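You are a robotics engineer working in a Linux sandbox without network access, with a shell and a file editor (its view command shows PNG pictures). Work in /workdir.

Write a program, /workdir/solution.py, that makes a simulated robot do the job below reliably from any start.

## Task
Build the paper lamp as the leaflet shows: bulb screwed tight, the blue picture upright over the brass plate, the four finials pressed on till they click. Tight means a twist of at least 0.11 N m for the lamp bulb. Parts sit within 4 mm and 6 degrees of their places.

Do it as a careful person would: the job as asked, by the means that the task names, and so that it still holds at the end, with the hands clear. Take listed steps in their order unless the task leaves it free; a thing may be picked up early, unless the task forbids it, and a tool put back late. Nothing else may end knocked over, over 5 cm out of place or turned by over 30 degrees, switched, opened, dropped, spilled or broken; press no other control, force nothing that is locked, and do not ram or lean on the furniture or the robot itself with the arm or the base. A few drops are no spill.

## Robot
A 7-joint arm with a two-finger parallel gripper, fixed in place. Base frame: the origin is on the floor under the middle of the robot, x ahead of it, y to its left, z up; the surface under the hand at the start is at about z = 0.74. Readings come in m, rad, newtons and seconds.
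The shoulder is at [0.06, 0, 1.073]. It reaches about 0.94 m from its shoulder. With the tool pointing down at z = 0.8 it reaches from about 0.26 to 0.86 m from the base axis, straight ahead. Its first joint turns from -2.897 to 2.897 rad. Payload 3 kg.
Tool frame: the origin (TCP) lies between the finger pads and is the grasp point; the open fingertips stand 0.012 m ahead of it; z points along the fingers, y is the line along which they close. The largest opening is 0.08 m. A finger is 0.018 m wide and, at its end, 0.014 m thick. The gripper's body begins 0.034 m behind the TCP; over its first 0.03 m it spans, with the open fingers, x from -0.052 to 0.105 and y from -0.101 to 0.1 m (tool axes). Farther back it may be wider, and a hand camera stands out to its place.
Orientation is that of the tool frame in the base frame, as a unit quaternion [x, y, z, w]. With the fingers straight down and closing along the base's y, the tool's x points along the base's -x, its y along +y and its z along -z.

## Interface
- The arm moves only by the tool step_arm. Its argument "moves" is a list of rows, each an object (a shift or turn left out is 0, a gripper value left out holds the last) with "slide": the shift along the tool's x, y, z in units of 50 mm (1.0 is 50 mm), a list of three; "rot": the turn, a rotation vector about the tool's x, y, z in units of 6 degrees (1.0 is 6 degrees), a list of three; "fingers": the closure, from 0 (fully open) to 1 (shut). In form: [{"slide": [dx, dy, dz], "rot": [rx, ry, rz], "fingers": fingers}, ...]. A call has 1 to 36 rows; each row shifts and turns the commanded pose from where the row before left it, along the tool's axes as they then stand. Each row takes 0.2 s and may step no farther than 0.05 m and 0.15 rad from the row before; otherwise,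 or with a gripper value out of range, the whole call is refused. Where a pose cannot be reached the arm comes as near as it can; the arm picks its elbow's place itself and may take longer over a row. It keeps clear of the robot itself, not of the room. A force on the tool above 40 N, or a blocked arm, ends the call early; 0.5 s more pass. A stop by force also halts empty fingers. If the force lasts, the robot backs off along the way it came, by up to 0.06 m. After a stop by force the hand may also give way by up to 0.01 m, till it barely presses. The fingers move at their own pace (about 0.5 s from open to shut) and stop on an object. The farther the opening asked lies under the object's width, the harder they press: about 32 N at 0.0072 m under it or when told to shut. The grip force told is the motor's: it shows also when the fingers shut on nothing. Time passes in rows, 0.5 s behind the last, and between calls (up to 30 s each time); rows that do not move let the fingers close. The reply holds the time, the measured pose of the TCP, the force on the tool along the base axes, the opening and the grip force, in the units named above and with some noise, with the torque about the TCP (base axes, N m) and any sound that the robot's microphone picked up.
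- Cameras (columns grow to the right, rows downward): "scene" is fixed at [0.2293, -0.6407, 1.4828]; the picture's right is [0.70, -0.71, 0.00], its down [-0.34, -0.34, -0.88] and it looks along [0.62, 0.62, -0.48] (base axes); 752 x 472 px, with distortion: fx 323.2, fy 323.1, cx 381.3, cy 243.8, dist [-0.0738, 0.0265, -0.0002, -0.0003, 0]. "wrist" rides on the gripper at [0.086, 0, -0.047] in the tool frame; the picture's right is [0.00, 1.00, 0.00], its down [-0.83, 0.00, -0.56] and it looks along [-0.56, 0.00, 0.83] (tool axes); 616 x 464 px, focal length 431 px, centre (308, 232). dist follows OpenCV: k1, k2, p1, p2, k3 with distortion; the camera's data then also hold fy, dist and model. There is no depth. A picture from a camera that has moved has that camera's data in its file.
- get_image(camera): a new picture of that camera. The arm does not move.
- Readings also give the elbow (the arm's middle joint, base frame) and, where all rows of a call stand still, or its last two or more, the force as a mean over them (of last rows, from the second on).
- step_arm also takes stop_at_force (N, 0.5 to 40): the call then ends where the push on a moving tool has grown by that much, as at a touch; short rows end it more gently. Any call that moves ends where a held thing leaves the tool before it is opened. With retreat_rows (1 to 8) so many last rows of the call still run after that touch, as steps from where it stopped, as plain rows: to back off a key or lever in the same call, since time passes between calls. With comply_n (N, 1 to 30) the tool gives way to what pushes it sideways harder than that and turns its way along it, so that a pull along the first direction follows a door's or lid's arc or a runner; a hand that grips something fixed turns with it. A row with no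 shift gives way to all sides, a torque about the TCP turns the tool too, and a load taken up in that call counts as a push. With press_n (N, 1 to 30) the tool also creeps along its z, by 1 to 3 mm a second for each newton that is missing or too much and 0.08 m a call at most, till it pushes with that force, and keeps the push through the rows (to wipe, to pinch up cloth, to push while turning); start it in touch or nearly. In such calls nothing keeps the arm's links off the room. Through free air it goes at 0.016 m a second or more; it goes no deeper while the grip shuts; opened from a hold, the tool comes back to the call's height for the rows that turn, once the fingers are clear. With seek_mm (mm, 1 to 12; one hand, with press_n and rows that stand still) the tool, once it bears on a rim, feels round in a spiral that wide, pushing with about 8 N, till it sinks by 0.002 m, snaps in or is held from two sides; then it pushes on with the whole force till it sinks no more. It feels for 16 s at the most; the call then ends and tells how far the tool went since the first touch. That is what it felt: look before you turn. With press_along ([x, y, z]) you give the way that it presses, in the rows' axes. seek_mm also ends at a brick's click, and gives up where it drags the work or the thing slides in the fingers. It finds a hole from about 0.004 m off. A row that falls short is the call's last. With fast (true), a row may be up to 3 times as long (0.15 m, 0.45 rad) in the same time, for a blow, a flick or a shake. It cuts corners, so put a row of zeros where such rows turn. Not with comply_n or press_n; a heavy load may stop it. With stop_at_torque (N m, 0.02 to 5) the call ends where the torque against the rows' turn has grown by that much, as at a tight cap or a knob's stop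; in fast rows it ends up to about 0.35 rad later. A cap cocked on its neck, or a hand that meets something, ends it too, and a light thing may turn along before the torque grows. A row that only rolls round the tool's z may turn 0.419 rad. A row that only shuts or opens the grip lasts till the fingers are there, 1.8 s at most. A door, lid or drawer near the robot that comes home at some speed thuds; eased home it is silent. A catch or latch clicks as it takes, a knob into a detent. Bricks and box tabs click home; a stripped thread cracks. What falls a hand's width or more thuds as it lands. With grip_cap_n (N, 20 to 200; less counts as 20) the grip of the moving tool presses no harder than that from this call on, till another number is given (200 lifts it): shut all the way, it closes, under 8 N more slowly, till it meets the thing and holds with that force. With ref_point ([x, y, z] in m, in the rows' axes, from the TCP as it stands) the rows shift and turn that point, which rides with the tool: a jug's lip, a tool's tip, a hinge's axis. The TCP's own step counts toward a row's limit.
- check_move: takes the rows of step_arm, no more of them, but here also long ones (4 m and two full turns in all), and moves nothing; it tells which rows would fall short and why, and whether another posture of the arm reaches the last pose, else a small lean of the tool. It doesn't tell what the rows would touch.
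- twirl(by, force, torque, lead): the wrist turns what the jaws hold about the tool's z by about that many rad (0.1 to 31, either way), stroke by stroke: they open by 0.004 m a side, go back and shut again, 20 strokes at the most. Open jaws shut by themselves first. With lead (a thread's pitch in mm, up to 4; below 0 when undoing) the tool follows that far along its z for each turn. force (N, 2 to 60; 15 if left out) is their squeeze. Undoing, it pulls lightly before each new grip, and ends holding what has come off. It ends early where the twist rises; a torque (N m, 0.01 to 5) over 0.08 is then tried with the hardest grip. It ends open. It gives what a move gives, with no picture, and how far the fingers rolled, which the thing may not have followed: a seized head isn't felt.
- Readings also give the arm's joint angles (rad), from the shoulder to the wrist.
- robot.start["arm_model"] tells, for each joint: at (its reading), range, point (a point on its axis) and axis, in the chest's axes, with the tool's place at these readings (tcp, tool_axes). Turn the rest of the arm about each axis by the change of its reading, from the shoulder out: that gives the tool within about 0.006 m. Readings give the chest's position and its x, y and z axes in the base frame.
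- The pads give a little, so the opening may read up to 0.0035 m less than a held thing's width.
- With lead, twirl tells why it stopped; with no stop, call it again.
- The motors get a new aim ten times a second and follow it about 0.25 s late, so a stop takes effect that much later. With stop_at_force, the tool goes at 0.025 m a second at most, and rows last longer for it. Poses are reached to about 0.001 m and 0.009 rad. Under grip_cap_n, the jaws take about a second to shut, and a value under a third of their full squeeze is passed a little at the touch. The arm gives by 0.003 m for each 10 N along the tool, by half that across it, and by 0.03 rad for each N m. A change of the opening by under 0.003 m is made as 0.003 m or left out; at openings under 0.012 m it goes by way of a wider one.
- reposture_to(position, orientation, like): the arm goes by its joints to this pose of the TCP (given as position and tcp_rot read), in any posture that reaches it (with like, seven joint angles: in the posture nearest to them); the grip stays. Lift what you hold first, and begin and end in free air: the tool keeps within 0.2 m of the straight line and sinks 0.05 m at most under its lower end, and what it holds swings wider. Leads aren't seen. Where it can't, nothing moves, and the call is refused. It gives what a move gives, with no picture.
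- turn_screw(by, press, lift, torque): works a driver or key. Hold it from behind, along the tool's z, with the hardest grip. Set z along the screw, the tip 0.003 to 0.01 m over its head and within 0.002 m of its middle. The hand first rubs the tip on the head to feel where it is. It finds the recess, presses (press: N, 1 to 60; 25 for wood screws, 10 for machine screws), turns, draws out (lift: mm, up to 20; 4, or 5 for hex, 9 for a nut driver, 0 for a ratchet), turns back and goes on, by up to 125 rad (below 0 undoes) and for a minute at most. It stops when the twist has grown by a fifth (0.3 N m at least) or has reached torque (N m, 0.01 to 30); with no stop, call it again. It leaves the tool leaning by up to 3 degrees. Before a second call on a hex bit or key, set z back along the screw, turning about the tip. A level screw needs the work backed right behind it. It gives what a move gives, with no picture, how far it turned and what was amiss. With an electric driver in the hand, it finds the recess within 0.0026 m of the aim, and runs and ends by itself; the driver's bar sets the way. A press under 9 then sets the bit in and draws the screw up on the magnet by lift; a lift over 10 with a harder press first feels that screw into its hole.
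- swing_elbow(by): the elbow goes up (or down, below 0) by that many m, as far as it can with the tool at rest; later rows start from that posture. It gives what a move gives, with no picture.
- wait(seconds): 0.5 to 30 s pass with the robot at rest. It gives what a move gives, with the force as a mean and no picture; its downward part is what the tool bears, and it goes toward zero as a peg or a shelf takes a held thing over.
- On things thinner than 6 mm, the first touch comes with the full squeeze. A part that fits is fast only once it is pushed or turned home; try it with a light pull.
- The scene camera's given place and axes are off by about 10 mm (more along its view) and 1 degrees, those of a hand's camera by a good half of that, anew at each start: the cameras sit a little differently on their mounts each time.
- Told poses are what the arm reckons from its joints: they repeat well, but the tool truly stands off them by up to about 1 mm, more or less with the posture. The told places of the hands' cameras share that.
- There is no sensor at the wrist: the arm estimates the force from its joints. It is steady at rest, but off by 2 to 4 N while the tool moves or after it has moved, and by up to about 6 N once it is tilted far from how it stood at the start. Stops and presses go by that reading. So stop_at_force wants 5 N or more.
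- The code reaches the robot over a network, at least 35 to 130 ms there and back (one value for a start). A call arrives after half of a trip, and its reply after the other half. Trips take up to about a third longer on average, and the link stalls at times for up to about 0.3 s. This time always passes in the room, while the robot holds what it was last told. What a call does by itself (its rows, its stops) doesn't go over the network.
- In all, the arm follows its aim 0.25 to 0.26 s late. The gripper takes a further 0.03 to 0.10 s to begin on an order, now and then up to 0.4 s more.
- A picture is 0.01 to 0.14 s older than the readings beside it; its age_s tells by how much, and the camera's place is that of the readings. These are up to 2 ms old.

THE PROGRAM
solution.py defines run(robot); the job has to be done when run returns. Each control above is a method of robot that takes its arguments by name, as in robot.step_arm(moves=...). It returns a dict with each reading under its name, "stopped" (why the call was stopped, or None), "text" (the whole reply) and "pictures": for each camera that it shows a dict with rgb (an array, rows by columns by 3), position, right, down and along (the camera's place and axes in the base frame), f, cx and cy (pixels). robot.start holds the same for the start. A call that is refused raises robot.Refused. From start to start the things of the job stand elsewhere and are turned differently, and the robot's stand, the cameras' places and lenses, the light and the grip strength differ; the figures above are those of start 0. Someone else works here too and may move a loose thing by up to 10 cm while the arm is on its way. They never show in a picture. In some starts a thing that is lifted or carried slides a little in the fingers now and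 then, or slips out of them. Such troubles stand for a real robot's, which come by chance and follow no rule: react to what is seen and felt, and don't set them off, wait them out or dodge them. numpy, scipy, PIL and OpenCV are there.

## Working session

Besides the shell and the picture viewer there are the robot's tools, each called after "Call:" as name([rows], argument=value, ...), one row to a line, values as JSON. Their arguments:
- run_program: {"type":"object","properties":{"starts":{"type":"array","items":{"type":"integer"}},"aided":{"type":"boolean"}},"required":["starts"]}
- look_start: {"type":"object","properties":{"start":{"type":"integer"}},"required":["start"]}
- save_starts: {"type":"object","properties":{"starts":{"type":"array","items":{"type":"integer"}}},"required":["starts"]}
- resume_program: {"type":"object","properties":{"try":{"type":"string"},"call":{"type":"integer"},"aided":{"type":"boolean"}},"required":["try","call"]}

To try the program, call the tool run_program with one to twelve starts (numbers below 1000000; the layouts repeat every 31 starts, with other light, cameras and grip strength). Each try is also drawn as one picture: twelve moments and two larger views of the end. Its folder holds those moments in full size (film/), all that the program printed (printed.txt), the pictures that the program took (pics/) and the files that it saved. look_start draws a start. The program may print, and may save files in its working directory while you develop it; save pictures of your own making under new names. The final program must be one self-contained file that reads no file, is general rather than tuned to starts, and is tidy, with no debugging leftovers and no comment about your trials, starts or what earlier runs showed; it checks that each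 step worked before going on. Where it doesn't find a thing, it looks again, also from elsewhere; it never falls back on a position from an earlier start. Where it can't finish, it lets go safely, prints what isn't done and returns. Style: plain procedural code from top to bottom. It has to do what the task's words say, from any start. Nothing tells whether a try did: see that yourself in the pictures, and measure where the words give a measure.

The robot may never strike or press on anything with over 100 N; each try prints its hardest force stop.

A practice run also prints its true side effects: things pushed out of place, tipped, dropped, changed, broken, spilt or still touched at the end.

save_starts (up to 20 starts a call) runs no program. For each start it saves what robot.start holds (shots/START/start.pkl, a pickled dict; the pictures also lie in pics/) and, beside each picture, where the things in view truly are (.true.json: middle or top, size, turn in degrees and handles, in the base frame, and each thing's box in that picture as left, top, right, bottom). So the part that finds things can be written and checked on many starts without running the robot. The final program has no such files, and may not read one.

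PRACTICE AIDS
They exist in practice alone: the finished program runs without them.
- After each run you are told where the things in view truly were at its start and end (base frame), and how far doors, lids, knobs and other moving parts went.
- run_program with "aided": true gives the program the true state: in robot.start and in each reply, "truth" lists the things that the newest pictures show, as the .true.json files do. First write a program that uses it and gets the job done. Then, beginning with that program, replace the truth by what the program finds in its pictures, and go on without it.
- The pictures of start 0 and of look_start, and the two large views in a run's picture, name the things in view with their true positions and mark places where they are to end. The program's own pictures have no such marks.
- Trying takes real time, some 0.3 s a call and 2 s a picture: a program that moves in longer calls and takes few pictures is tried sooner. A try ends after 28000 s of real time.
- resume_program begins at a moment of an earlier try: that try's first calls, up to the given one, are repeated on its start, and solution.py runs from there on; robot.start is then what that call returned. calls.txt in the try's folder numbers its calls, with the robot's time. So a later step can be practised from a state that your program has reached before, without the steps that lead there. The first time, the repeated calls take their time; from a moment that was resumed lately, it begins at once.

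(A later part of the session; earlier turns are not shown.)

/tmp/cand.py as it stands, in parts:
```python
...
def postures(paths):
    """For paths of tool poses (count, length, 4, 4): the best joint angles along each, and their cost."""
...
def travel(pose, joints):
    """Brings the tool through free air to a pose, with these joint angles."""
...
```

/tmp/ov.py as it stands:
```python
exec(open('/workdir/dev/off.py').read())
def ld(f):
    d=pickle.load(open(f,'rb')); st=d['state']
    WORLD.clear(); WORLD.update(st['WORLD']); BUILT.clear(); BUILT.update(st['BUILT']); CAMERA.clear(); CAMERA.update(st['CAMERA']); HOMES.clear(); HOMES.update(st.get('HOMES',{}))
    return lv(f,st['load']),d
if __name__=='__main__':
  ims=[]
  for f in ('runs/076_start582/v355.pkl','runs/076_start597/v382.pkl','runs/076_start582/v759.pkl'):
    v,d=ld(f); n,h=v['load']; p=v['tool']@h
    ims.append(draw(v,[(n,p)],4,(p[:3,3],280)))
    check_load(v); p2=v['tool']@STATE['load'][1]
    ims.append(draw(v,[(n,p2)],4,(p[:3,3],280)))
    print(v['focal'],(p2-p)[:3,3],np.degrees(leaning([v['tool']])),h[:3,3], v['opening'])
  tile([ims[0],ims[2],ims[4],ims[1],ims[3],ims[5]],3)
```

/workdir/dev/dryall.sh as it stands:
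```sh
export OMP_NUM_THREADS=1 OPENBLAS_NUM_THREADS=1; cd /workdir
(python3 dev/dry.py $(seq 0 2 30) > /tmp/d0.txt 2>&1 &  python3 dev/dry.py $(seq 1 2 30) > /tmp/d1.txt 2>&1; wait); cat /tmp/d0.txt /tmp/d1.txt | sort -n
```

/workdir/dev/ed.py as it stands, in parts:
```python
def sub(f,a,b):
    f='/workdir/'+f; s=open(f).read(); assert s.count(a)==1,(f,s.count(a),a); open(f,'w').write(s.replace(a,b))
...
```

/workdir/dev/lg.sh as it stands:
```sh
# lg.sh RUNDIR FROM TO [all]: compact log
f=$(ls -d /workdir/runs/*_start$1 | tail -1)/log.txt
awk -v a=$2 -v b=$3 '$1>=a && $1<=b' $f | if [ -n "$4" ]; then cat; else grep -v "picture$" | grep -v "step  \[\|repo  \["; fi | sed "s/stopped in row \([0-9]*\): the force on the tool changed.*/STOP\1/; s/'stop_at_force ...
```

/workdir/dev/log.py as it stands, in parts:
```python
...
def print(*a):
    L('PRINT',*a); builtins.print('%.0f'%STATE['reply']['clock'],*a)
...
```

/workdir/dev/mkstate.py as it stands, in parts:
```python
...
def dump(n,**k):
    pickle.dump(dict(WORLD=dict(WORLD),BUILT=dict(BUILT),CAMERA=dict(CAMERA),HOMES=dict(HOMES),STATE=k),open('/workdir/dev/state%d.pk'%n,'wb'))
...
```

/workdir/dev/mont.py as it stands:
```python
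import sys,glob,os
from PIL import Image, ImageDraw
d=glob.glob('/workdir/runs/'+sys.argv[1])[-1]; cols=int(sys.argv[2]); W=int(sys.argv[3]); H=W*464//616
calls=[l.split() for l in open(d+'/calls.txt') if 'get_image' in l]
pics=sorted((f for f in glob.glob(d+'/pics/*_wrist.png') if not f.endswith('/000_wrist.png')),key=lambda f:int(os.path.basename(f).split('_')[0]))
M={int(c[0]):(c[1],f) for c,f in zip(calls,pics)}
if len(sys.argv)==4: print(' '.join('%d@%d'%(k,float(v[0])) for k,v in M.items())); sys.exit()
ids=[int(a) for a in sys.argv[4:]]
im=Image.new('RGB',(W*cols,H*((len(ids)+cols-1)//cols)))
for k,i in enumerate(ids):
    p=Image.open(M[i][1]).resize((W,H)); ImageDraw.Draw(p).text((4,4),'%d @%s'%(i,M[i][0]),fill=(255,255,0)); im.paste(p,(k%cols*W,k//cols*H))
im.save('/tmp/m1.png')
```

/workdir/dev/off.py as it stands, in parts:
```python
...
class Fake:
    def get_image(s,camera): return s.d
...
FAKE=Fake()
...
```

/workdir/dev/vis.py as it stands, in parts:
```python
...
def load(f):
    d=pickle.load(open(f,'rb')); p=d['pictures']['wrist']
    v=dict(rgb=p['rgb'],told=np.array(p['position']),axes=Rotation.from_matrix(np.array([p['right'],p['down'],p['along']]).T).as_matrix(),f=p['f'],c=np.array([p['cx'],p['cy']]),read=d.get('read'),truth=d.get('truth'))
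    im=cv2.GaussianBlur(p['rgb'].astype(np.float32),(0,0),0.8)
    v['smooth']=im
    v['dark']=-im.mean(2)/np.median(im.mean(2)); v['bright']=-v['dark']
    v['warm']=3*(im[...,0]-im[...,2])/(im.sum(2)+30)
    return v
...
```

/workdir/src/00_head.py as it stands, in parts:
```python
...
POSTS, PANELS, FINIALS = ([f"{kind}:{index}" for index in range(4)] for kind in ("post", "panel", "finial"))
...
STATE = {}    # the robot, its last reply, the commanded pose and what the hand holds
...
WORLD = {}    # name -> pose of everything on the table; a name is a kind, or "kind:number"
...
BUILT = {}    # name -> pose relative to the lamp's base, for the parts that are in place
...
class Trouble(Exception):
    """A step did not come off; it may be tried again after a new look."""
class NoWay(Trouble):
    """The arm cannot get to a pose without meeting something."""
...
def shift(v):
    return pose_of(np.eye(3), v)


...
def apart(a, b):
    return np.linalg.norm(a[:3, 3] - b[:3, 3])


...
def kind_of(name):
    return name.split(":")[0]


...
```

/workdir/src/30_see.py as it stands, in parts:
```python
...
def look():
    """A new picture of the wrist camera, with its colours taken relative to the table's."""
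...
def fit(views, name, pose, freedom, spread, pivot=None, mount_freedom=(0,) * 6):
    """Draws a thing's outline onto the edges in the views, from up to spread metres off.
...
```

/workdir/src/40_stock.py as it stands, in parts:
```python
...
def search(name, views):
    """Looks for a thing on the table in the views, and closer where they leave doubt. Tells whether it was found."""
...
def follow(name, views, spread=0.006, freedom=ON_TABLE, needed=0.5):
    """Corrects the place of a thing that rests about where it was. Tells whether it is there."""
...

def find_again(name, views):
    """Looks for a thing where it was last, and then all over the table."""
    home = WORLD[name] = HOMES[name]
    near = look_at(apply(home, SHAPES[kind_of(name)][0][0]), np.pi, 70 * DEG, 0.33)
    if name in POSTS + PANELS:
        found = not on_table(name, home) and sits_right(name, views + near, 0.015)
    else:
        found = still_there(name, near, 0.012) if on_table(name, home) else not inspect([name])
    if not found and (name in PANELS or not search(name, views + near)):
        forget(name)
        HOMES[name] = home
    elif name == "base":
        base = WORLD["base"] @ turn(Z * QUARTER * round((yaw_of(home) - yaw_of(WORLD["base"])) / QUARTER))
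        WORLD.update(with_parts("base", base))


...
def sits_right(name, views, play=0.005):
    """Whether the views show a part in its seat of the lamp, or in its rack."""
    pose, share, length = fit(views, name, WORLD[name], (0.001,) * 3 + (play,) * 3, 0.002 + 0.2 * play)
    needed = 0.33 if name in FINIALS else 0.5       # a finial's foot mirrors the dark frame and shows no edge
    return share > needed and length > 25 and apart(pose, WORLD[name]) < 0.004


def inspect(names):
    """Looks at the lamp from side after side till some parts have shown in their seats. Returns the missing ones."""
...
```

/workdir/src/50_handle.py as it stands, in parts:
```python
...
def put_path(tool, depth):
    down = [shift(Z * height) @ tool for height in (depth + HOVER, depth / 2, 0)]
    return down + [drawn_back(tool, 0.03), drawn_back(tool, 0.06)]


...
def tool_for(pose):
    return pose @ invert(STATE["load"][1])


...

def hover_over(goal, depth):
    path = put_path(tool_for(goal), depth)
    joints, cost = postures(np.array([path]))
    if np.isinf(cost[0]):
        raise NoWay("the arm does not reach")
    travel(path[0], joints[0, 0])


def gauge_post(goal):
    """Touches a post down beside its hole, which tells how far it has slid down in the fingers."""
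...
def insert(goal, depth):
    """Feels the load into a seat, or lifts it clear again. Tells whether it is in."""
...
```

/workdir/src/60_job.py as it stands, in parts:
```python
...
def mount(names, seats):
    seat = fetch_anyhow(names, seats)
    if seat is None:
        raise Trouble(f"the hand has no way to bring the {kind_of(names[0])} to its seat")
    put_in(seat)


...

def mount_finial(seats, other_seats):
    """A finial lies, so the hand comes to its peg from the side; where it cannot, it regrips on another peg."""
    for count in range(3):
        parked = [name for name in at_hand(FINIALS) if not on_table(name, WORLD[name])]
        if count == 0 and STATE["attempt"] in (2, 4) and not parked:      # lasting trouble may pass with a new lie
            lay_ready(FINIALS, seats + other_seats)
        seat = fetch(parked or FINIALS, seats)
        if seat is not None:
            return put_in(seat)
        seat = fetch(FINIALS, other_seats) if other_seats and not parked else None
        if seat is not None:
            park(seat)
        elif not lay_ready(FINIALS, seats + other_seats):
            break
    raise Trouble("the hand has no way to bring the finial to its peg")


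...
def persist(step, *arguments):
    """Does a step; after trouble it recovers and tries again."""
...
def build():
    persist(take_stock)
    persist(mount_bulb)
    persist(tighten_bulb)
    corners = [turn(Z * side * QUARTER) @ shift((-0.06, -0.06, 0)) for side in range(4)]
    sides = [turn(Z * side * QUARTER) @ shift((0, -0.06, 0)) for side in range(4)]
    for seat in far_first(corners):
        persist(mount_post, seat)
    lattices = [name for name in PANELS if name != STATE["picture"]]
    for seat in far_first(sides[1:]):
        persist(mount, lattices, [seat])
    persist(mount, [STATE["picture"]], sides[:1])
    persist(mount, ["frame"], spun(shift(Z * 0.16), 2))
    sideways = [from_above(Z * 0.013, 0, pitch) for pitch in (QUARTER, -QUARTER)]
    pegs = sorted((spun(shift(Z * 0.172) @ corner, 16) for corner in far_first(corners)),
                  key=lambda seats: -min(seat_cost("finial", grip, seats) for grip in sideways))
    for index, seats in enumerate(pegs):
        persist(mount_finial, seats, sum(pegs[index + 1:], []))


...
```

Call:
run_program(starts=[604], aided=true)

```text
start 604: the program ran to its end; ended at 444 s after 204 calls; force stops 0; side effects: none; picture: runs/078_start604/film.png
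truly, at the start (base frame, m): paper lamp base middle [0.65, 0.153, 0.767], turned 4.0 degrees; lamp post middle [0.7, 0.515, 0.847], turned 0.0 degrees; lamp post middle [0.7, 0.465, 0.847], turned -90.0 degrees; lamp post middle [0.7, 0.415, 0.847], turned 90.0 degrees; lamp post middle [0.7, 0.365, 0.847], turned 180.0 degrees; white lattice panel middle [0.713, -0.12, 0.825], turned -90.0 degrees; white lattice panel middle [0.663, -0.12, 0.825], turned -90.0 degrees; white lattice panel middle [0.617, -0.12, 0.825], turned -90.0 degrees; blue picture panel middle [0.563, -0.12, 0.825], turned -90.0 degrees; lamp top frame middle [0.565, 0.459, 0.769], turned -77.0 degrees; lamp bulb middle [0.777, -0.027, 0.755], turned -107.0 degrees; brass finial middle [0.576, -0.029, 0.749], turned -157.0 degrees; brass finial middle [0.774, 0.333, 0.749], turned 172.0 degrees; brass finial middle [0.505, 0.163, 0.749], turned -30.0 degrees; brass finial middle [0.498, 0.095, 0.749], turned -119.0 degrees
truly, at the end (base frame, m): paper lamp base middle [0.651, 0.153, 0.767], turned 4.0 degrees; lamp post middle [0.595, 0.089, 0.857], turned 4.0 degrees; lamp post middle [0.587, 0.208, 0.857], turned -86.0 degrees; lamp post middle [0.715, 0.098, 0.857], turned 95.0 degrees; lamp post middle [0.706, 0.217, 0.857], turned -176.0 degrees; white lattice panel middle [0.711, 0.157, 0.853], turned 94.0 degrees; white lattice panel middle [0.663, -0.12, 0.825], turned -90.0 degrees; white lattice panel middle [0.617, -0.12, 0.825], turned -90.0 degrees; blue picture panel middle [0.563, -0.12, 0.825], turned -90.0 degrees; lamp top frame middle [0.565, 0.459, 0.769], turned -77.0 degrees; lamp bulb middle [0.651, 0.153, 0.807], turned -50.0 degrees; brass finial middle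 [0.576, -0.029, 0.749], turned -157.0 degrees; brass finial middle [0.774, 0.333, 0.749], turned 172.0 degrees; brass finial middle [0.505, 0.163, 0.749], turned -30.0 degrees; brass finial middle [0.498, 0.095, 0.749], turned -119.0 degrees
```

```bash
cd /workdir && awk 'NR>=190 && NR<=282 {printf "%d:%.1f ", $1, $2-p; } {p=$2}' runs/077_start604/calls.txt; echo; bash dev/lg.sh 604 400 445 all; cat > solution.py <<'E'
import numpy as np
def run(robot):
    s=robot.start
    print(s['position'],s['tcp_rot'],s['contact_force'],s['grip_width'],s['stopped'])
    r=robot.get_image(camera='wrist'); r2=robot.get_image(camera='scene')
    for x in (r,r2):
        T=x['truth']; T=T['things'] if isinstance(T,dict) else T
        for t in T:
            if t['name'] in('lamp post','paper lamp base') or 'panel' in t['name'] and t['centre'][1]>0: print(t['name'],t['centre'],t['yaw'],t['tilt'])
E
```

```text
190:0.1 191:2.4 192:0.8 193:0.8 194:0.8 195:4.6 196:1.2 197:1.0 198:0.9 199:0.8 200:0.8 201:3.3 202:1.2 203:1.0 204:0.9 205:0.8 206:0.8 207:2.0 208:1.2 209:0.9 210:0.8 211:0.8 212:0.8 213:2.7 214:1.2 215:0.8 216:0.8 217:0.8 218:0.8 219:2.1 220:1.2 221:0.8 222:0.8 223:0.8 224:0.8 225:2.6 226:1.2 227:0.8 228:0.8 229:0.9 230:0.8 231:2.5 232:1.2 233:1.0 234:0.8 235:0.9 236:0.8 237:1.8 238:1.2 239:1.0 240:0.8 241:0.8 242:0.9 243:2.3 244:1.3 245:1.0 246:0.9 247:0.8 248:0.8 249:2.6 250:1.2 251:1.0 252:0.8 253:0.8 254:0.8 255:2.4 256:1.2 257:1.0 258:0.8 259:0.8 260:0.8 261:2.5 262:1.2 263:1.0 264:0.8 265:0.8 266:0.8 267:2.6 268:1.2 269:1.0 270:0.9 271:0.8 272:0.8 273:1.7 274:1.2 275:1.6 276:1.4 277:0.8 278:1.0 279:1.5 280:0.1 281:1.7 282:0.8 
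 400.2 #181 step [ 715.6 -113.7 921.9] F [-1. 0. -1.] g 4.7 
 403.2 #183 picture
 403.2 load panel:3 [(1.0, 195), (1.0, 193), (0.83, 163), (0.8, 161), (0.78, 159), (0.74, 147), (0.76, 148), (0.81, 156), (0.8, 156), (0.77, 141), (0.76, 136), (1.0, 194)
 403.2 #184 step [ 715.3 -113.4 1160.3] F [-2. 1. 0.] g 4.7 
 406.1 #185 repo [ 712.6 149.7 1160.3] F [-1. 0. -0.] g 4.3 
 410.7 #186 step [ 713.1 150.1 1101.4] F [-2. 0. -1.] g 4.7 
 413.0 #188 picture
 413.0 load panel:3 [(0.99, 335), (0.96, 328), (0.88, 297), (0.87, 299), (0.83, 289), (0.81, 284), (0.81, 280), (0.81, 282), (0.83, 287), (0.82, 282), (0.78, 266), (0.99,
 413.0 follow base True [(0.87, 890)] e-t [ 0.61 -0.67 0.13] dyaw -0.0 tilt 0.0 true 0
 413.0 #189 step {saf: 8} [ 711.9 149. 1084.9] F [-1. 2. -0.] g 4.7 
 414.9 #190 step [ 711.9 149.2 1083.3] F [-0. 1. -0.] g 4.7 
 415.7 #191 step [ 711.7 151.1 1081. ] F [-1. 2. -1.] g 4.7 
 416.5 #192 step [ 711.8 149.6 1079.8] F [-1. 2. -1.] g 4.7 
 417.3 #193 step {saf: 5} [ 711.9 149.7 1056.4] F [ 0. -0. -0.] g 4.7 
 423.9 #195 picture
 423.9 tap e-t [ 0.56 -0.47 0.37] dyaw -0.2 tilt 0.3 true 0 [(array([715., 98., 857.]), 0), (array([706., 217., 858.]), 0)]
 423.9 enter True 147.3
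 423.9 #196 step {saf: 6} [711.2 150. 920.8] F [-0. 0. 1.] g 4.7 
 431.5 #197 step {saf: 6} [712.2 149.9 909.8] F [-1. 0. 2.] g 4.7 ['STOP16
 435.2 lower rest 0.5
 436.6 #199 picture
 436.6 wedged False [(0.82, 163)]
 436.6 #200 step [712.3 150. 909.8] F [-1. 1. 1.] g 30.4 
 437.8 #201 step [711.9 150.1 969.3] F [-0. 2. -1.] g 30.4 
 439.4 #202 repo [ 561.3 152.4 1135.4] F [0. 1. 0.] g 30.4 
 443.9 #204 picture
 443.9 follow base True [(0.96, 1053)] e-t [ 1.43 -0.17 0.13] dyaw 0.1 tilt 0.0 true 0
 443.9 sits panel:3 True (0.95, 193)
```

Call:
resume_program(try="077_start604", call=195, aided=true)

```text
start 604: the program ran to its end; ended at 427 s after 2 calls; force stops 0; side effects: an panel1 is still touched; picture: runs/079_start604/film.png
truly, at the start (base frame, m): paper lamp base middle [0.65, 0.153, 0.767], turned 4.0 degrees; lamp post middle [0.7, 0.515, 0.847], turned 0.0 degrees; lamp post middle [0.7, 0.465, 0.847], turned -90.0 degrees; lamp post middle [0.7, 0.415, 0.847], turned 90.0 degrees; lamp post middle [0.7, 0.365, 0.847], turned 180.0 degrees; white lattice panel middle [0.713, -0.12, 0.825], turned -90.0 degrees; white lattice panel middle [0.663, -0.12, 0.825], turned -90.0 degrees; white lattice panel middle [0.617, -0.12, 0.825], turned -90.0 degrees; blue picture panel middle [0.563, -0.12, 0.825], turned -90.0 degrees; lamp top frame middle [0.565, 0.459, 0.769], turned -77.0 degrees; lamp bulb middle [0.777, -0.027, 0.755], turned -107.0 degrees; brass finial middle [0.576, -0.029, 0.749], turned -157.0 degrees; brass finial middle [0.774, 0.333, 0.749], turned 172.0 degrees; brass finial middle [0.505, 0.163, 0.749], turned -30.0 degrees; brass finial middle [0.498, 0.095, 0.749], turned -119.0 degrees
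truly, at the end (base frame, m): paper lamp base middle [0.65, 0.153, 0.767], turned 4.0 degrees; lamp post middle [0.595, 0.089, 0.857], turned 4.0 degrees; lamp post middle [0.586, 0.208, 0.857], turned -86.0 degrees; lamp post middle [0.715, 0.082, 0.858], turned 94.0 degrees; lamp post middle [0.706, 0.217, 0.857], turned -176.0 degrees; white lattice panel middle [0.712, 0.137, 1.013], turned 94.0 degrees; white lattice panel middle [0.663, -0.12, 0.825], turned -90.0 degrees; white lattice panel middle [0.617, -0.12, 0.825], turned -90.0 degrees; blue picture panel middle [0.563, -0.12, 0.825], turned -90.0 degrees; lamp top frame middle [0.565, 0.459, 0.769], turned -77.0 degrees; lamp bulb middle [0.65, 0.153, 0.807], turned -50.0 degrees; brass finial middle [0.576, -0.029, 0.749], turned -157.0 degrees; brass finial middle [0.774, 0.333, 0.749], turned 172.0 degrees; brass finial middle [0.505, 0.163, 0.749], turned -30.0 degrees; brass finial middle [0.498, 0.095, 0.749], turned -119.0 degrees; paper lamp leaflet middle [0.933, 0.07, 0.873], turned -92.0 degrees
[0.7102, 0.1549, 1.0849] [0.731, -0.68, -0.041, -0.04] [-0.4, 3.8, 4.1] 0.0043 stopped in row 19: the force on the tool changed by as much as was asked; the commanded pose now lies on the row's line, as far along as the tool got
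paper lamp base [0.65, 0.153, 0.767] 4.0 0
lamp post [0.595, 0.089, 0.857] 4.0 0
lamp post [0.586, 0.208, 0.857] -86.0 0
lamp post [0.715, 0.082, 0.858] 94.0 10
lamp post [0.706, 0.217, 0.857] -176.0 0
white lattice panel [0.712, 0.137, 1.013] 94.0 22
paper lamp base [0.65, 0.153, 0.767] 4.0 0
lamp post [0.595, 0.089, 0.857] 4.0 0
lamp post [0.586, 0.208, 0.857] -86.0 0
lamp post [0.715, 0.082, 0.858] 94.0 10
lamp post [0.706, 0.217, 0.857] -176.0 0
white lattice panel [0.712, 0.137, 1.013] 94.0 22
```

Call:
resume_program(try="077_start604", call=189, aided=true)

```text
start 604: the program ran to its end; ended at 417 s after 2 calls; force stops 0; side effects: an panel1 is still touched; picture: runs/080_start604/film.png
truly, at the start (base frame, m): paper lamp base middle [0.65, 0.153, 0.767], turned 4.0 degrees; lamp post middle [0.7, 0.515, 0.847], turned 0.0 degrees; lamp post middle [0.7, 0.465, 0.847], turned -90.0 degrees; lamp post middle [0.7, 0.415, 0.847], turned 90.0 degrees; lamp post middle [0.7, 0.365, 0.847], turned 180.0 degrees; white lattice panel middle [0.713, -0.12, 0.825], turned -90.0 degrees; white lattice panel middle [0.663, -0.12, 0.825], turned -90.0 degrees; white lattice panel middle [0.617, -0.12, 0.825], turned -90.0 degrees; blue picture panel middle [0.563, -0.12, 0.825], turned -90.0 degrees; lamp top frame middle [0.565, 0.459, 0.769], turned -77.0 degrees; lamp bulb middle [0.777, -0.027, 0.755], turned -107.0 degrees; brass finial middle [0.576, -0.029, 0.749], turned -157.0 degrees; brass finial middle [0.774, 0.333, 0.749], turned 172.0 degrees; brass finial middle [0.505, 0.163, 0.749], turned -30.0 degrees; brass finial middle [0.498, 0.095, 0.749], turned -119.0 degrees
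truly, at the end (base frame, m): paper lamp base middle [0.65, 0.153, 0.767], turned 4.0 degrees; lamp post middle [0.595, 0.089, 0.857], turned 4.0 degrees; lamp post middle [0.586, 0.208, 0.857], turned -86.0 degrees; lamp post middle [0.715, 0.095, 0.858], turned 94.0 degrees; lamp post middle [0.706, 0.217, 0.857], turned -176.0 degrees; white lattice panel middle [0.713, 0.149, 1.029], turned 94.0 degrees; white lattice panel middle [0.663, -0.12, 0.825], turned -90.0 degrees; white lattice panel middle [0.617, -0.12, 0.825], turned -90.0 degrees; blue picture panel middle [0.563, -0.12, 0.825], turned -90.0 degrees; lamp top frame middle [0.565, 0.459, 0.769], turned -77.0 degrees; lamp bulb middle [0.65, 0.153, 0.807], turned -50.0 degrees; brass finial middle [0.576, -0.029, 0.749], turned -157.0 degrees; brass finial middle [0.774, 0.333, 0.749], turned 172.0 degrees; brass finial middle [0.505, 0.163, 0.749], turned -30.0 degrees; brass finial middle [0.498, 0.095, 0.749], turned -119.0 degrees; paper lamp leaflet middle [0.933, 0.07, 0.873], turned -92.0 degrees
[0.7128, 0.1507, 1.1036] [0.731, -0.682, 0.004, 0.002] [-0.1, 0.5, 5.7] 0.0043 None
paper lamp base [0.65, 0.153, 0.767] 4.0 0
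lamp post [0.595, 0.089, 0.857] 4.0 0
lamp post [0.586, 0.208, 0.857] -86.0 0
lamp post [0.715, 0.095, 0.858] 94.0 2
lamp post [0.706, 0.217, 0.857] -176.0 0
white lattice panel [0.713, 0.149, 1.029] 94.0 8
paper lamp base [0.65, 0.153, 0.767] 4.0 0
lamp post [0.595, 0.089, 0.857] 4.0 0
lamp post [0.586, 0.208, 0.857] -86.0 0
lamp post [0.715, 0.095, 0.858] 94.0 2
lamp post [0.706, 0.217, 0.857] -176.0 0
white lattice panel [0.713, 0.149, 1.029] 94.0 8
```

```bash
cd /workdir && python3 dev/mont.py 077_start604 2 924 190 280 && python3 - <<'E'
import pickle,numpy as np
from PIL import Image
a=Image.open('/tmp/m1.png'); d=pickle.load(open('/workdir/runs/078_start604/v188.pkl','rb'))
b=Image.fromarray(d['pictures']['wrist']['rgb']).resize((924,696))
im=Image.new('RGB',(1848,696)); im.paste(a.crop((0,0,924,696)),(0,0)); im.paste(b,(924,0)); im.save('/tmp/m1.png')
E
```

```text
(no output)
```

View /tmp/m1.png

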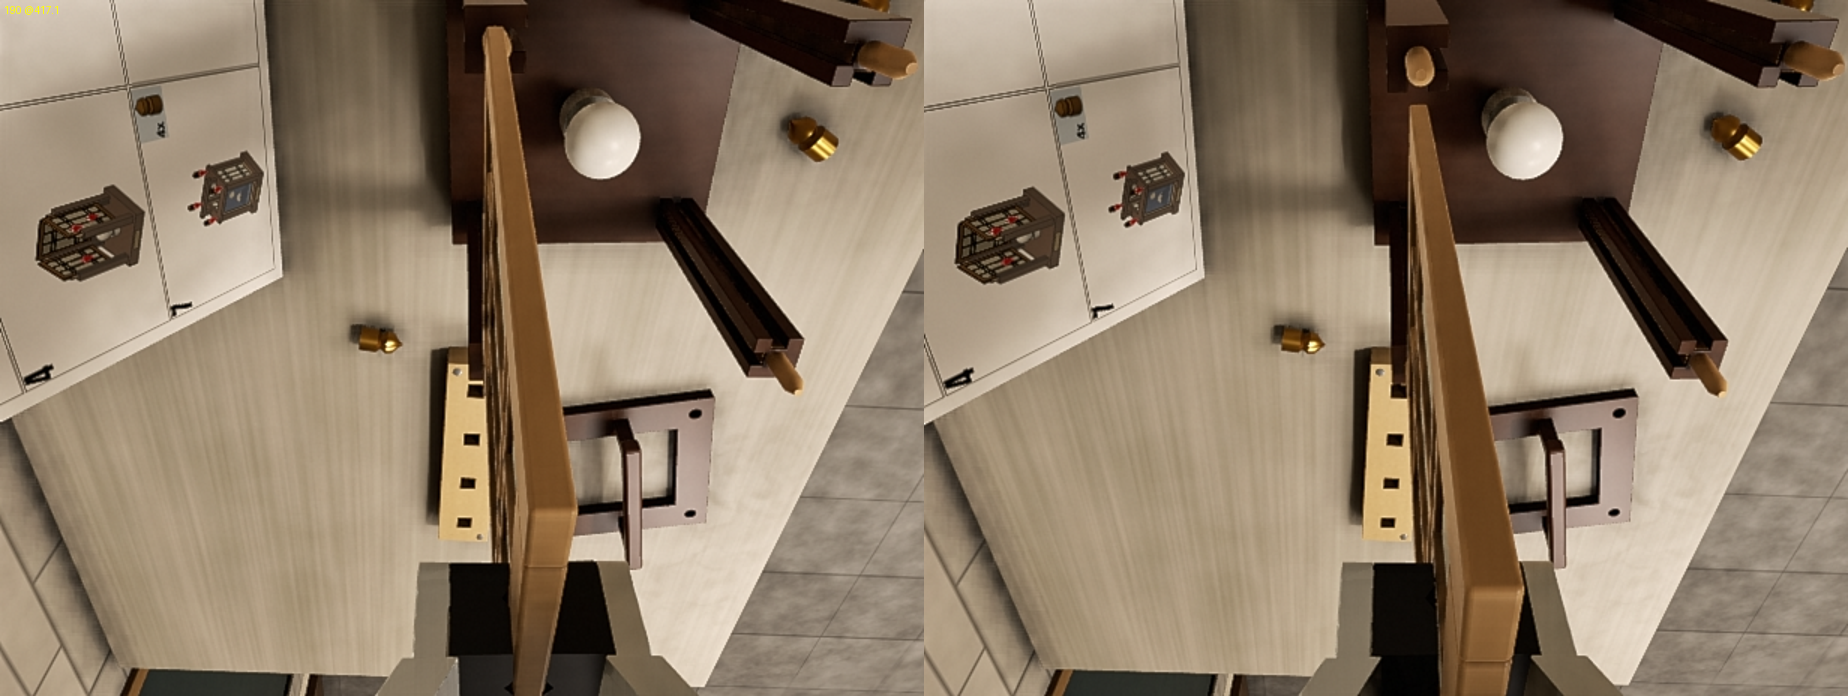

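```bash
cd /workdir && cp keep/final_077.py solution.py && python3 dev/mont.py 077_start604 5 370 412 415 418 442 450 455 464 469 472 478 486 491 500 505 529 537 542 552 557 565 570 579 584 588 594
```

```text
(no output)
```

View /tmp/m1.png

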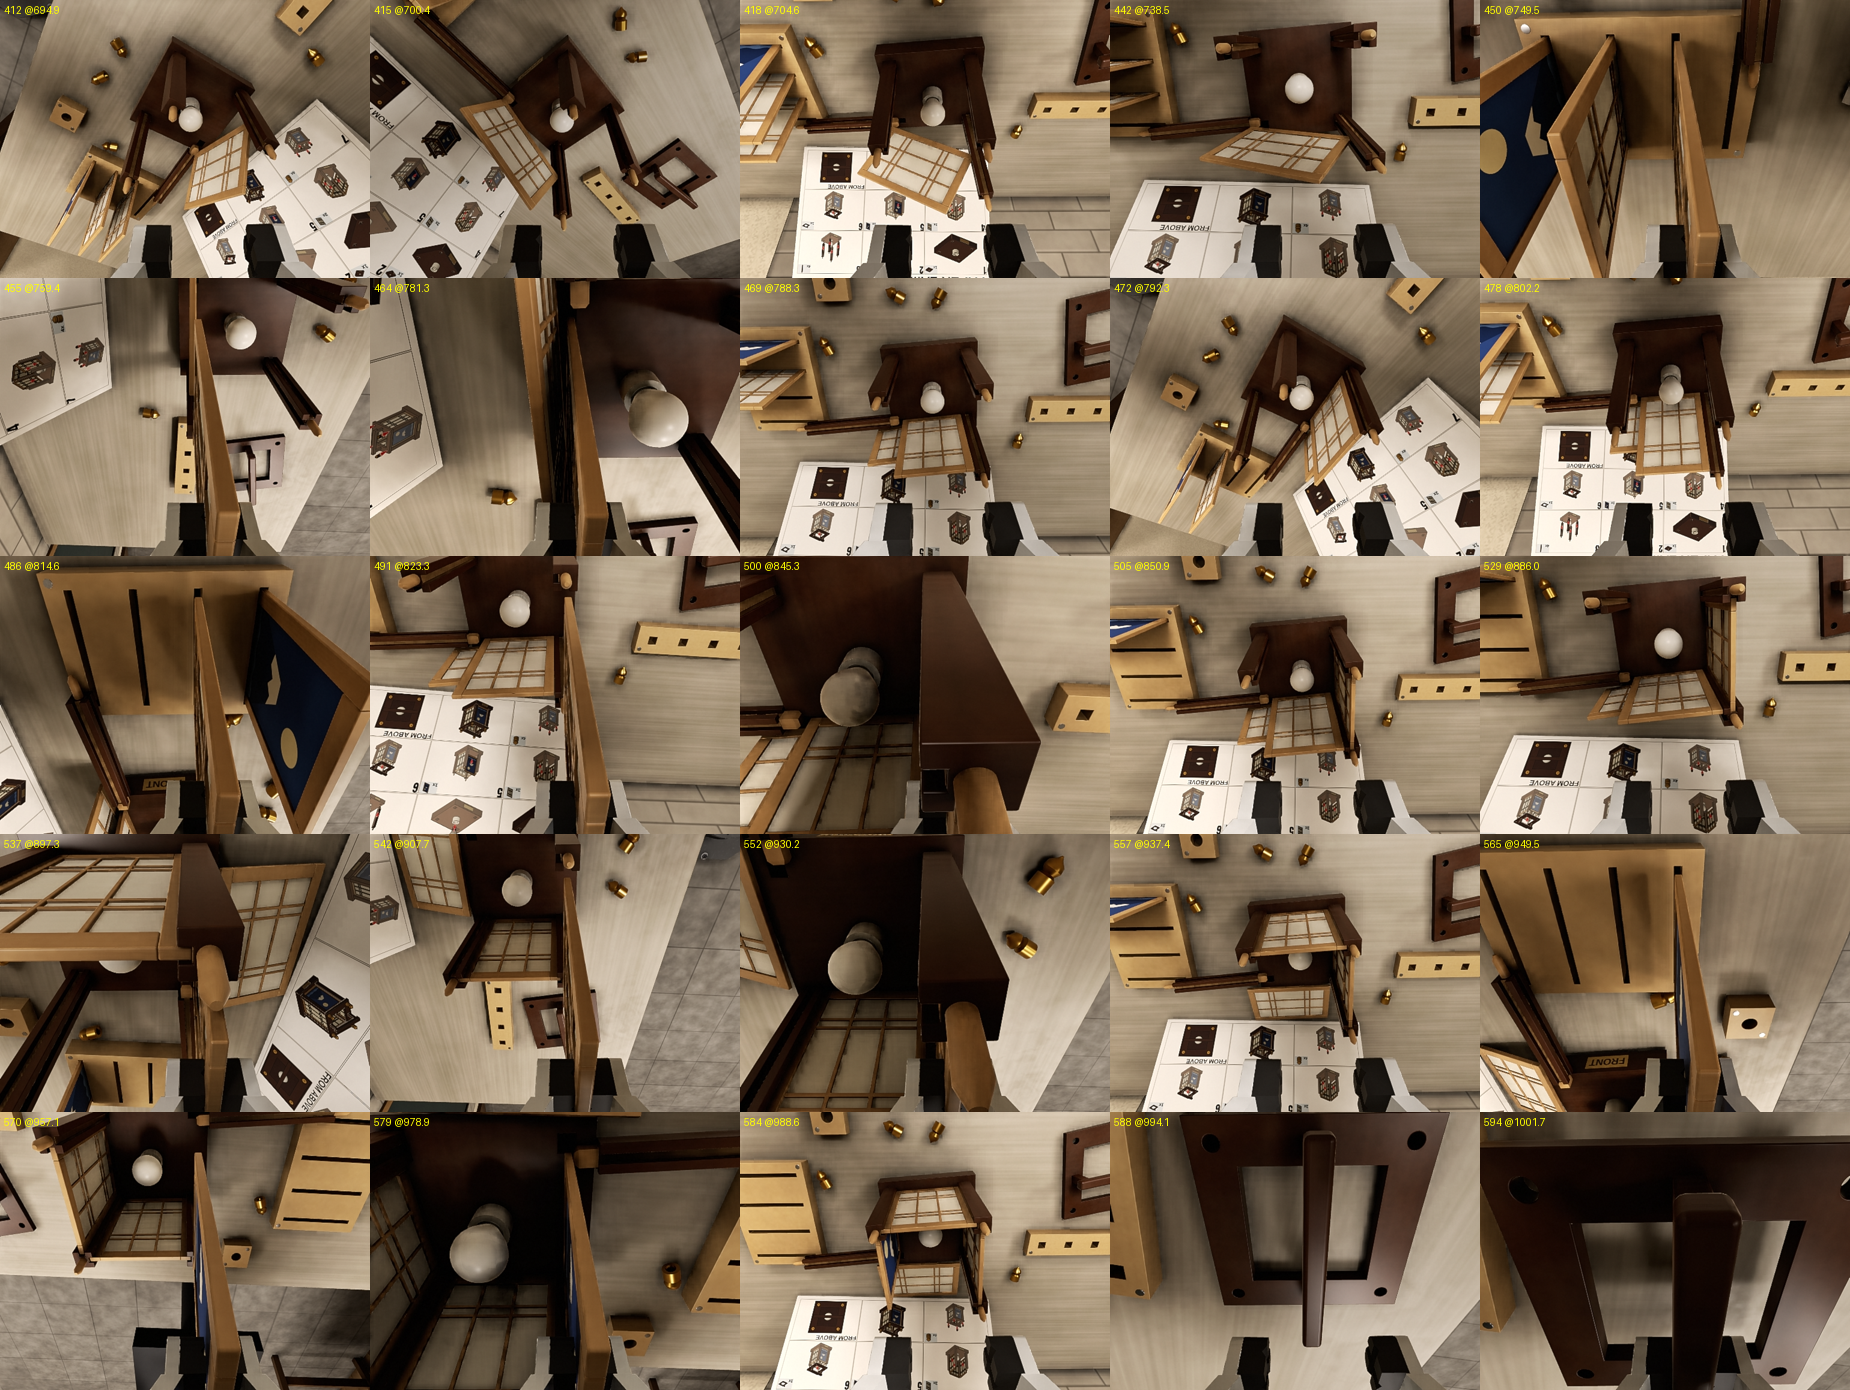

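```bash
cd /workdir && cat > /tmp/colp.py <<'E'
import glob,re,pickle,os
out=[]
for f in sorted(glob.glob('runs/0*_start*/log.txt')):
    if f[5:8]<'024': continue
    L=open(f).read().split('\n'); last=None
    for i,l in enumerate(L):
        m=re.search(r'#(\d+) picture',l)
        if m: last=int(m.group(1))
        m=re.search(r' load (panel:\d) (\[.*?\]) change \[(.*?)\] \[(.*?)\](.*)',l)
        if m and last:
            p=os.path.dirname(f)+'/v%03d.pkl'%last
            if os.path.exists(p):
                fits=eval(m.group(2)); ch=[float(x) for x in m.group(3).split()]; rot=[float(x) for x in m.group(4).split()]
                out.append((p,fits[0][0],max(a for a,b in fits),ch,rot,m.group(5)))
pickle.dump(out,open('/tmp/pcases.pk','wb'))
import numpy as np
print(len(out),np.percentile([o[1] for o in out],[1,2,5,10,25,50]))
for o in out:
    if np.linalg.norm(o[3])>2.5 or o[1]<0.8: print(o[0][5:-4],o[1],o[2],o[3],o[4][1],o[5][:75])
E
python3 /tmp/colp.py
```

```text
727 [0.7026 0.7852 0.87   0.91   0.95   0.98  ]
024_start182/v304 0.96 1.0 [-0.22, 0.27, 2.53] -0.0  est-true [ 0.34  0.57 -2.67] dyaw 0.8 tilt est 0.1 true 0
024_start196/v238 0.98 1.0 [-0.11, -0.04, 2.77] 0.0  est-true [-1.25 -0.43 -2.72] dyaw -0.2 tilt est 0.1 true 0
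024_start196/v261 0.71 1.0 [0.18, -0.04, 9.39] 0.0  est-true [-0.34 -0.01 -0.46] dyaw -0.1 tilt est 0.1 true 0
025_start219/v318 0.88 0.94 [0.04, 0.02, 5.55] 0.0  est-true [ 0.78  0.63 -5.53] dyaw 0.0 tilt est 0.3 true 0
025_start221/v228 0.91 0.99 [0.16, 0.32, 3.7] 0.0  est-true [-0.25  0.07  1.64] dyaw 0.3 tilt est 0.2 true 0
025_start223/v254 0.95 0.99 [0.02, 0.05, 3.23] 0.0  est-true [-0.61 -0.04  0.39] dyaw -0.1 tilt est 0.3 true 0
025_start223/v277 0.92 1.0 [0.25, 0.1, 3.6] 0.0  est-true [0.95 0.19 1.08] dyaw -0.1 tilt est 0.2 true 0
025_start229/v328 0.96 0.98 [-0.1, 0.02, 2.72] -0.0  est-true [-0.41 -0.13 -2.42] dyaw 0.4 tilt est 0.2 true 0
025_start232/v284 0.84 0.98 [0.01, -0.01, 11.74] 0.0  est-true [ 1.09 -1.84 -5.32] dyaw 0.1 tilt est 0.3 true 1
027_start110/v410 0.6 0.6 [0.02, -0.26, 0.02] -0.0  est-true [ 0.84  1.08 19.58] dyaw 0.1 tilt est 0.0 true 0
027_start110/v498 0.62 0.62 [0.01, -0.11, -0.01] 0.0  est-true [ 1.77  2.78 23.29] dyaw 0.0 tilt est 0.4 true 1
027_start110/v586 0.68 0.68 [-0.01, -0.03, -0.02] 0.0  est-true [ 0.44  2.34 22.65] dyaw 0.0 tilt est 0.2 true 1
027_start110/v674 0.64 0.64 [0.01, -0.08, -0.11] 0.0  est-true [ 1.08  2.14 23.13] dyaw 0.1 tilt est 0.2 true 1
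027_start110/v762 0.66 0.66 [-0.01, 0.02, -0.05] 0.0  est-true [ 2.86  2.98 21.67] dyaw -0.2 tilt est 0.1 true 3
027_start110/v850 0.62 0.64 [0.0, 0.01, -0.06] 0.0  est-true [ 1.51  0.42 23.03] dyaw 0.1 tilt est 0.3 true 1
027_start249/v353 0.96 1.0 [-0.08, -0.14, 2.72] -0.0  est-true [-0.17  1.81 -2.05] dyaw -0.3 tilt est 0.3 true 0
027_start257/v244 0.98 1.0 [-0.17, 0.04, 2.58] -0.0  est-true [-0.19  0.58 -2.92] dyaw 0.1 tilt est 0.2 true 0
027_start261/v279 0.95 0.98 [0.22, 0.24, 2.66] 0.0  est-true [-0.25  0.86 -2.5 ] dyaw 0.5 tilt est 0.3 true 0
029_start310/v337 0.92 0.98 [0.04, 0.11, 2.76] 0.0  
029_start311/v261 0.92 0.95 [-0.12, 0.22, 2.51] -0.0  
029_start313/v308 0.75 0.96 [-0.38, 0.19, 20.06] -0.0  
029_start313/v354 0.83 0.96 [-0.18, -0.16, 17.32] 0.0  
029_start314/v207 0.95 1.0 [0.21, 0.09, 5.66] 0.0  
029_start315/v298 0.83 0.96 [-0.16, 0.14, 23.97] -0.0  
029_start316/v273 0.72 1.0 [-0.04, 0.24, 15.62] -0.0  
029_start317/v271 0.95 0.97 [-0.04, 0.03, 2.68] 0.0  
030_start350/v351 0.91 0.99 [-0.06, -0.31, 2.89] 0.0  
030_start351/v215 0.94 0.97 [-0.14, -0.14, 5.12] -0.0  
030_start389/v257 0.97 1.0 [0.02, 0.01, 2.64] 0.0  
031_start420/v277 0.89 0.95 [-0.03, -0.09, 2.7] 0.0  
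031_start420/v307 0.96 0.99 [0.13, -0.04, 2.86] 0.0  
031_start420/v344 0.98 1.0 [0.14, -0.02, 2.89] 0.0  
031_start421/v277 0.77 1.0 [-0.02, -0.05, 9.38] -0.0  
031_start421/v282 0.75 0.91 [-0.04, 0.07, 12.17] 0.0  
031_start422/v295 0.93 1.0 [-0.02, 0.04, 2.84] 0.0  
031_start422/v300 0.95 0.97 [0.03, 0.16, 2.8] 0.0  
031_start424/v304 0.95 0.97 [-0.04, -0.06, 2.81] 0.0  
031_start428/v339 0.98 1.0 [0.14, 0.04, 2.83] 0.0  
031_start428/v414 0.97 1.0 [0.13, 0.12, 2.84] 0.0  
031_start430/v340 0.72 1.0 [-0.12, 0.1, 17.84] 0.0  
031_start431/v238 0.95 1.0 [-0.06, 0.2, 2.62] 0.0  
031_start455/v320 0.98 1.0 [0.09, 0.01, 2.8] 0.0  
031_start455/v370 0.96 0.99 [0.12, 0.07, 2.76] 0.0  
032_start465/v260 0.92 0.96 [0.01, 0.11, 2.7] 0.0  
032_start469/v209 0.93 0.97 [0.14, -0.11, 2.66] 0.0  
032_start470/v295 0.92 1.0 [-0.04, 0.03, 2.86] 0.0  
032_start474/v272 0.96 1.0 [-0.05, 0.01, 2.5] 0.0  
032_start490/v207 0.85 0.89 [-0.18, 0.02, 2.64] -0.0  
032_start493/v253 0.95 0.98 [0.0, 0.03, 2.68] 0.0  
033_start473/v218 0.9 0.97 [-0.02, -0.07, 2.77] 0.0  
033_start475/v239 0.93 1.0 [-0.05, -0.05, 2.68] 0.0  
033_start475/v244 0.97 1.0 [-0.08, 0.02, 2.66] -0.0  
033_start476/v207 0.91 0.94 [-0.08, 0.16, 2.76] -0.0  
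033_start476/v232 0.9 0.93 [-0.16, 0.11, 2.7] -0.0  
033_start476/v252 0.96 1.0 [-0.01, 0.01, 2.89] 0.0  
033_start478/v238 0.98 1.0 [-0.05, 0.27, 3.0] -0.0  
033_start478/v288 0.93 0.96 [-0.08, 0.13, 2.97] -0.0  
033_start479/v339 0.95 0.99 [0.23, -0.06, 3.09] 0.0  
033_start480/v258 0.95 1.0 [-0.01, -0.1, 2.57] 0.0  
033_start484/v227 0.98 1.0 [-0.04, 0.02, 2.62] 0.0  
033_start484/v232 0.92 0.95 [0.14, 0.18, 2.81] 0.0  
035_start514/v339 0.95 1.0 [-0.04, 0.11, 2.83] 0.0  
035_start516/v223 0.97 1.0 [-0.12, 0.02, 2.72] 0.0  
035_start516/v253 0.95 0.96 [-0.05, -0.0, 2.66] 0.0  
035_start516/v278 0.97 0.99 [-0.03, 0.06, 2.66] 0.0  
035_start516/v303 0.91 0.94 [-0.11, 0.05, 2.66] 0.0  
035_start519/v248 0.61 1.0 [0.03, 0.04, 12.47] -0.0  
035_start519/v309 0.97 1.0 [-0.04, -0.11, 2.66] 0.0  
035_start520/v297 0.98 1.0 [0.08, -0.02, 2.75] 0.0  
035_start525/v273 0.84 0.88 [-0.1, 0.1, 5.84] -0.0  
035_start525/v298 0.79 0.83 [-0.19, 0.24, 2.73] -0.0  
035_start525/v323 0.85 0.88 [-0.15, 0.3, 2.9] -0.0  
047_start529/v225 0.95 1.0 [-0.12, 0.11, 2.62] -0.0  est-true [ 1.41  1.05 -2.2 ] dyaw 0.2 tilt est 0.1 true 0
047_start529/v245 0.97 1.0 [-0.05, -0.04, 2.63] 0.0  est-true [ 1.72 -0.84 -2.29] dyaw -0.1 tilt est 0.1 true 0
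047_start535/v246 0.91 0.93 [-0.16, -0.1, 2.64] -0.0  est-true [-0.3   1.09 -2.96] dyaw -0.5 tilt est 0.2 true 0
047_start535/v296 0.98 1.0 [-0.15, -0.05, 2.6] -0.0  est-true [ 0.63  0.18 -2.82] dyaw -0.1 tilt est 0.1 true 0
047_start538/v276 0.7 0.74 [0.1, -0.05, 3.0] -0.0  est-true [ 1.77  1.14 -3.45] dyaw 0.3 tilt est 0.1 true 0
056_start545/v246 0.97 0.99 [0.1, 0.18, 2.88] 0.0  est-true [-0.77  0.67 -3.1 ] dyaw -0.3 tilt est 0.1 true 0
056_start545/v266 0.8 1.0 [-0.07, 0.1, 6.19] -0.0  est-true [-0.71 -2.12  5.54] dyaw -0.3 tilt est 0.1 true 1
056_start545/v271 0.87 0.97 [-0.02, 0.17, 6.29] 0.0  est-true [ 1.08 -1.63  4.77] dyaw 0.4 tilt est 0.2 true 1
056_start545/v324 0.89 0.99 [-0.03, 0.03, 2.93] 0.0  est-true [-0.67 -2.13 -3.06] dyaw -0.1 tilt est 0.1 true 0
076_start587/v352 0.97 1.0 [-0.05, 0.08, 2.51] 0.0  
076_start594/v298 0.93 1.0 [-0.05, -0.07, 2.78] 0.0  
076_start596/v296 0.96 0.99 [0.12, -0.03, 2.85] 0.0  
076_start597/v241 0.93 1.0 [-0.04, 0.02, 2.83] 0.0  
076_start597/v327 0.78 0.86 [0.07, 0.11, 2.83] 0.0  
076_start598/v305 0.89 0.95 [-0.0, 0.04, 2.54] 0.0  
076_start599/v190 0.98 1.0 [-0.07, -0.13, 2.73] 0.0  
076_start599/v217 0.96 1.0 [-0.05, -0.06, 2.64] 0.0  
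076_start600/v259 0.79 0.79 [0.02, -0.17, 0.47] -0.0  
076_start601/v362 0.92 0.95 [0.01, -0.08, 2.82] 0.0  
076_start602/v328 0.92 0.98 [-0.08, 0.11, 3.0] 0.0  
076_start602/v333 0.9 0.98 [0.16, 0.22, 8.95] 0.0  
```

```bash
cd /workdir && python3 - <<'E'
import sys; sys.path.insert(0,'/workdir/dev')
from ed import *
sub('src/50_handle.py','''def hover_over(goal, depth):
    path = put_path(tool_for(goal), depth)
    joints, cost = postures(np.array([path]))
    if np.isinf(cost[0]):
        raise NoWay("the arm does not reach")
    travel(path[0], joints[0, 0])
''','''def hover_over(goal, depth):
    """Brings the load over a goal; a panel as much higher as the arm reaches, to clear the pegs even if it has slid."""
    for extra in (0.022, 0.011, 0) if STATE["load"][0] in PANELS else (0,):
        path = put_path(tool_for(goal), depth + extra)
        joints, cost = postures(np.array([path]))
        if np.isfinite(cost[0]):
            return travel(path[0], joints[0, 0])
    raise NoWay("the arm does not reach")
''')
sub('src/40_stock.py','''    """Looks for a thing where it was last, and then all over the table."""
''','''    """Looks for a thing where it was last, unless its like has been seated there, and then all over the table."""
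''')
sub('src/40_stock.py','''    if name in POSTS + PANELS:
        found = not on_table''','''    if any(kind_of(part) == kind_of(name) and apart(home, WORLD[part]) < 0.004 for part in BUILT):
        found = False
    elif name in POSTS + PANELS:
        found = not on_table''')
sub('src/40_stock.py','''            find_again(name, views)
    if "base" not in WORLD:
        raise Trouble("the base is not to be seen")
''','''            find_again(name, views)
        if "base" not in WORLD:
            raise Trouble("the base is not to be seen")
''')
sub('src/60_job.py','''def mount_finial(seats, other_seats):
''','''def mount_panel(names, seat):
    """Trouble with a panel may have knocked a post over, and then the lamp cannot be built on."""
    if STATE["attempt"] and inspect(POSTS):
        raise Trouble("a post no longer stands in the base")
    mount(names, [seat])


def mount_finial(seats, other_seats):
''')
sub('src/60_job.py','''        persist(mount, lattices, [seat])
    persist(mount, [STATE["picture"]], sides[:1])
''','''        persist(mount_panel, lattices, seat)
    persist(mount_panel, [STATE["picture"]], sides[0])
''')
E
cat > /tmp/ev3.py <<'E'
__name__='x'
import os; os.environ['OMP_NUM_THREADS']='1'; os.environ['OPENBLAS_NUM_THREADS']='1'
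exec(open('/tmp/ov.py').read())
import re
cv2.setNumThreads(1)
n=0;bad=0;hs=[]
for f in sorted(glob.glob('runs/07[68]_start*/log.txt')+glob.glob('runs/03[35]_start*/log.txt'))[int(sys.argv[1])::2]:
    last=None
    for l in open(f):
        m=re.search(r'#(\d+) picture',l)
        if m: last=int(m.group(1))
        if re.search(r'sits panel:\d True',l):
            v,d=ld(os.path.dirname(f)+'/v%03d.pkl'%last)
            if not all(p in BUILT for p in POSTS): continue
            follow('base',[v]); r=[sits_right(p,[v]) for p in POSTS]; n+=4; bad+=4-sum(r)
            if not all(r): print(f[5:17],last,len(BUILT),r,[np.round(fit([v],p,WORLD[p],(0.001,)*3+(0.005,)*3,0.003)[1:],2) for p,x in zip(POSTS,r) if not x])
            STATE['attempt']=0
            # reach of the raised hover for this panel
            nm=[p for p in BUILT if p in PANELS][-1]
        if re.search(r' load panel',l):
            v,d=ld(os.path.dirname(f)+'/v%03d.pkl'%last)
            if v['tool'][2,3]>1.05:
                t=shift(-Z*0.192)@v['tool']; hs.append([float(postures(np.array([put_path(t,0.16+e)]))[1][0]) for e in (0.022,0.011,0)])
hs=np.array(hs); print(n,bad,len(hs),np.isfinite(hs).sum(0))
E
time (python3 /tmp/ev3.py 0 & python3 /tmp/ev3.py 1; wait)
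cat > /tmp/ev4.py <<'E'
__name__='x'
exec(open('/tmp/ov.py').read())
import json,os
from PIL import Image
v,d=ld('runs/078_start604/v204.pkl')
for p in [p for p in BUILT if p in PANELS]: del BUILT[p]; del WORLD[p]
R='/workdir/runs/077_start604'
calls=[int(l.split()[0]) for l in open(R+'/calls.txt') if 'get_image' in l]
pics=sorted((f for f in glob.glob(R+'/pics/*_wrist.png') if not f.endswith('/000_wrist.png')),key=lambda f:int(os.path.basename(f).split('_')[0])); PM=dict(zip(calls,pics))
def lp(i,w=0.03):
    p=json.load(open(PM[i][:-3]+'json')); p['rgb']=np.array(Image.open(PM[i]).convert('RGB'))
    rd=dict(_s); rd['grip_width']=w; FAKE.d=dict(pictures=dict(wrist=p),read=rd); STATE.update(robot=FAKE,reply=rd,load=None,clicks=0,attempt=0,width=w)
    return look()
Q=[lp(i) for i in (409,412,415,418)]
look_at=lambda *a:[Q.pop(0)]
print([(n,WORLD[n][:2,3]) for n in inspect(POSTS)])
E
python3 /tmp/ev4.py
```

```text
256 0 64 [64 64 64]
076_start596 310 8 [np.True_, np.True_, np.False_, np.True_] [array([ 0.45, 44.31])]
076_start596 337 9 [np.True_, np.True_, np.False_, np.True_] [array([ 0.41, 43.8 ])]
292 2 73 [73 73 73]
[('post:2', array([0.7166, 0.0977])), ('post:3', array([0.7078, 0.2174]))]
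real	0m30.999s
user	0m50.276s
sys	0m1.067s
```

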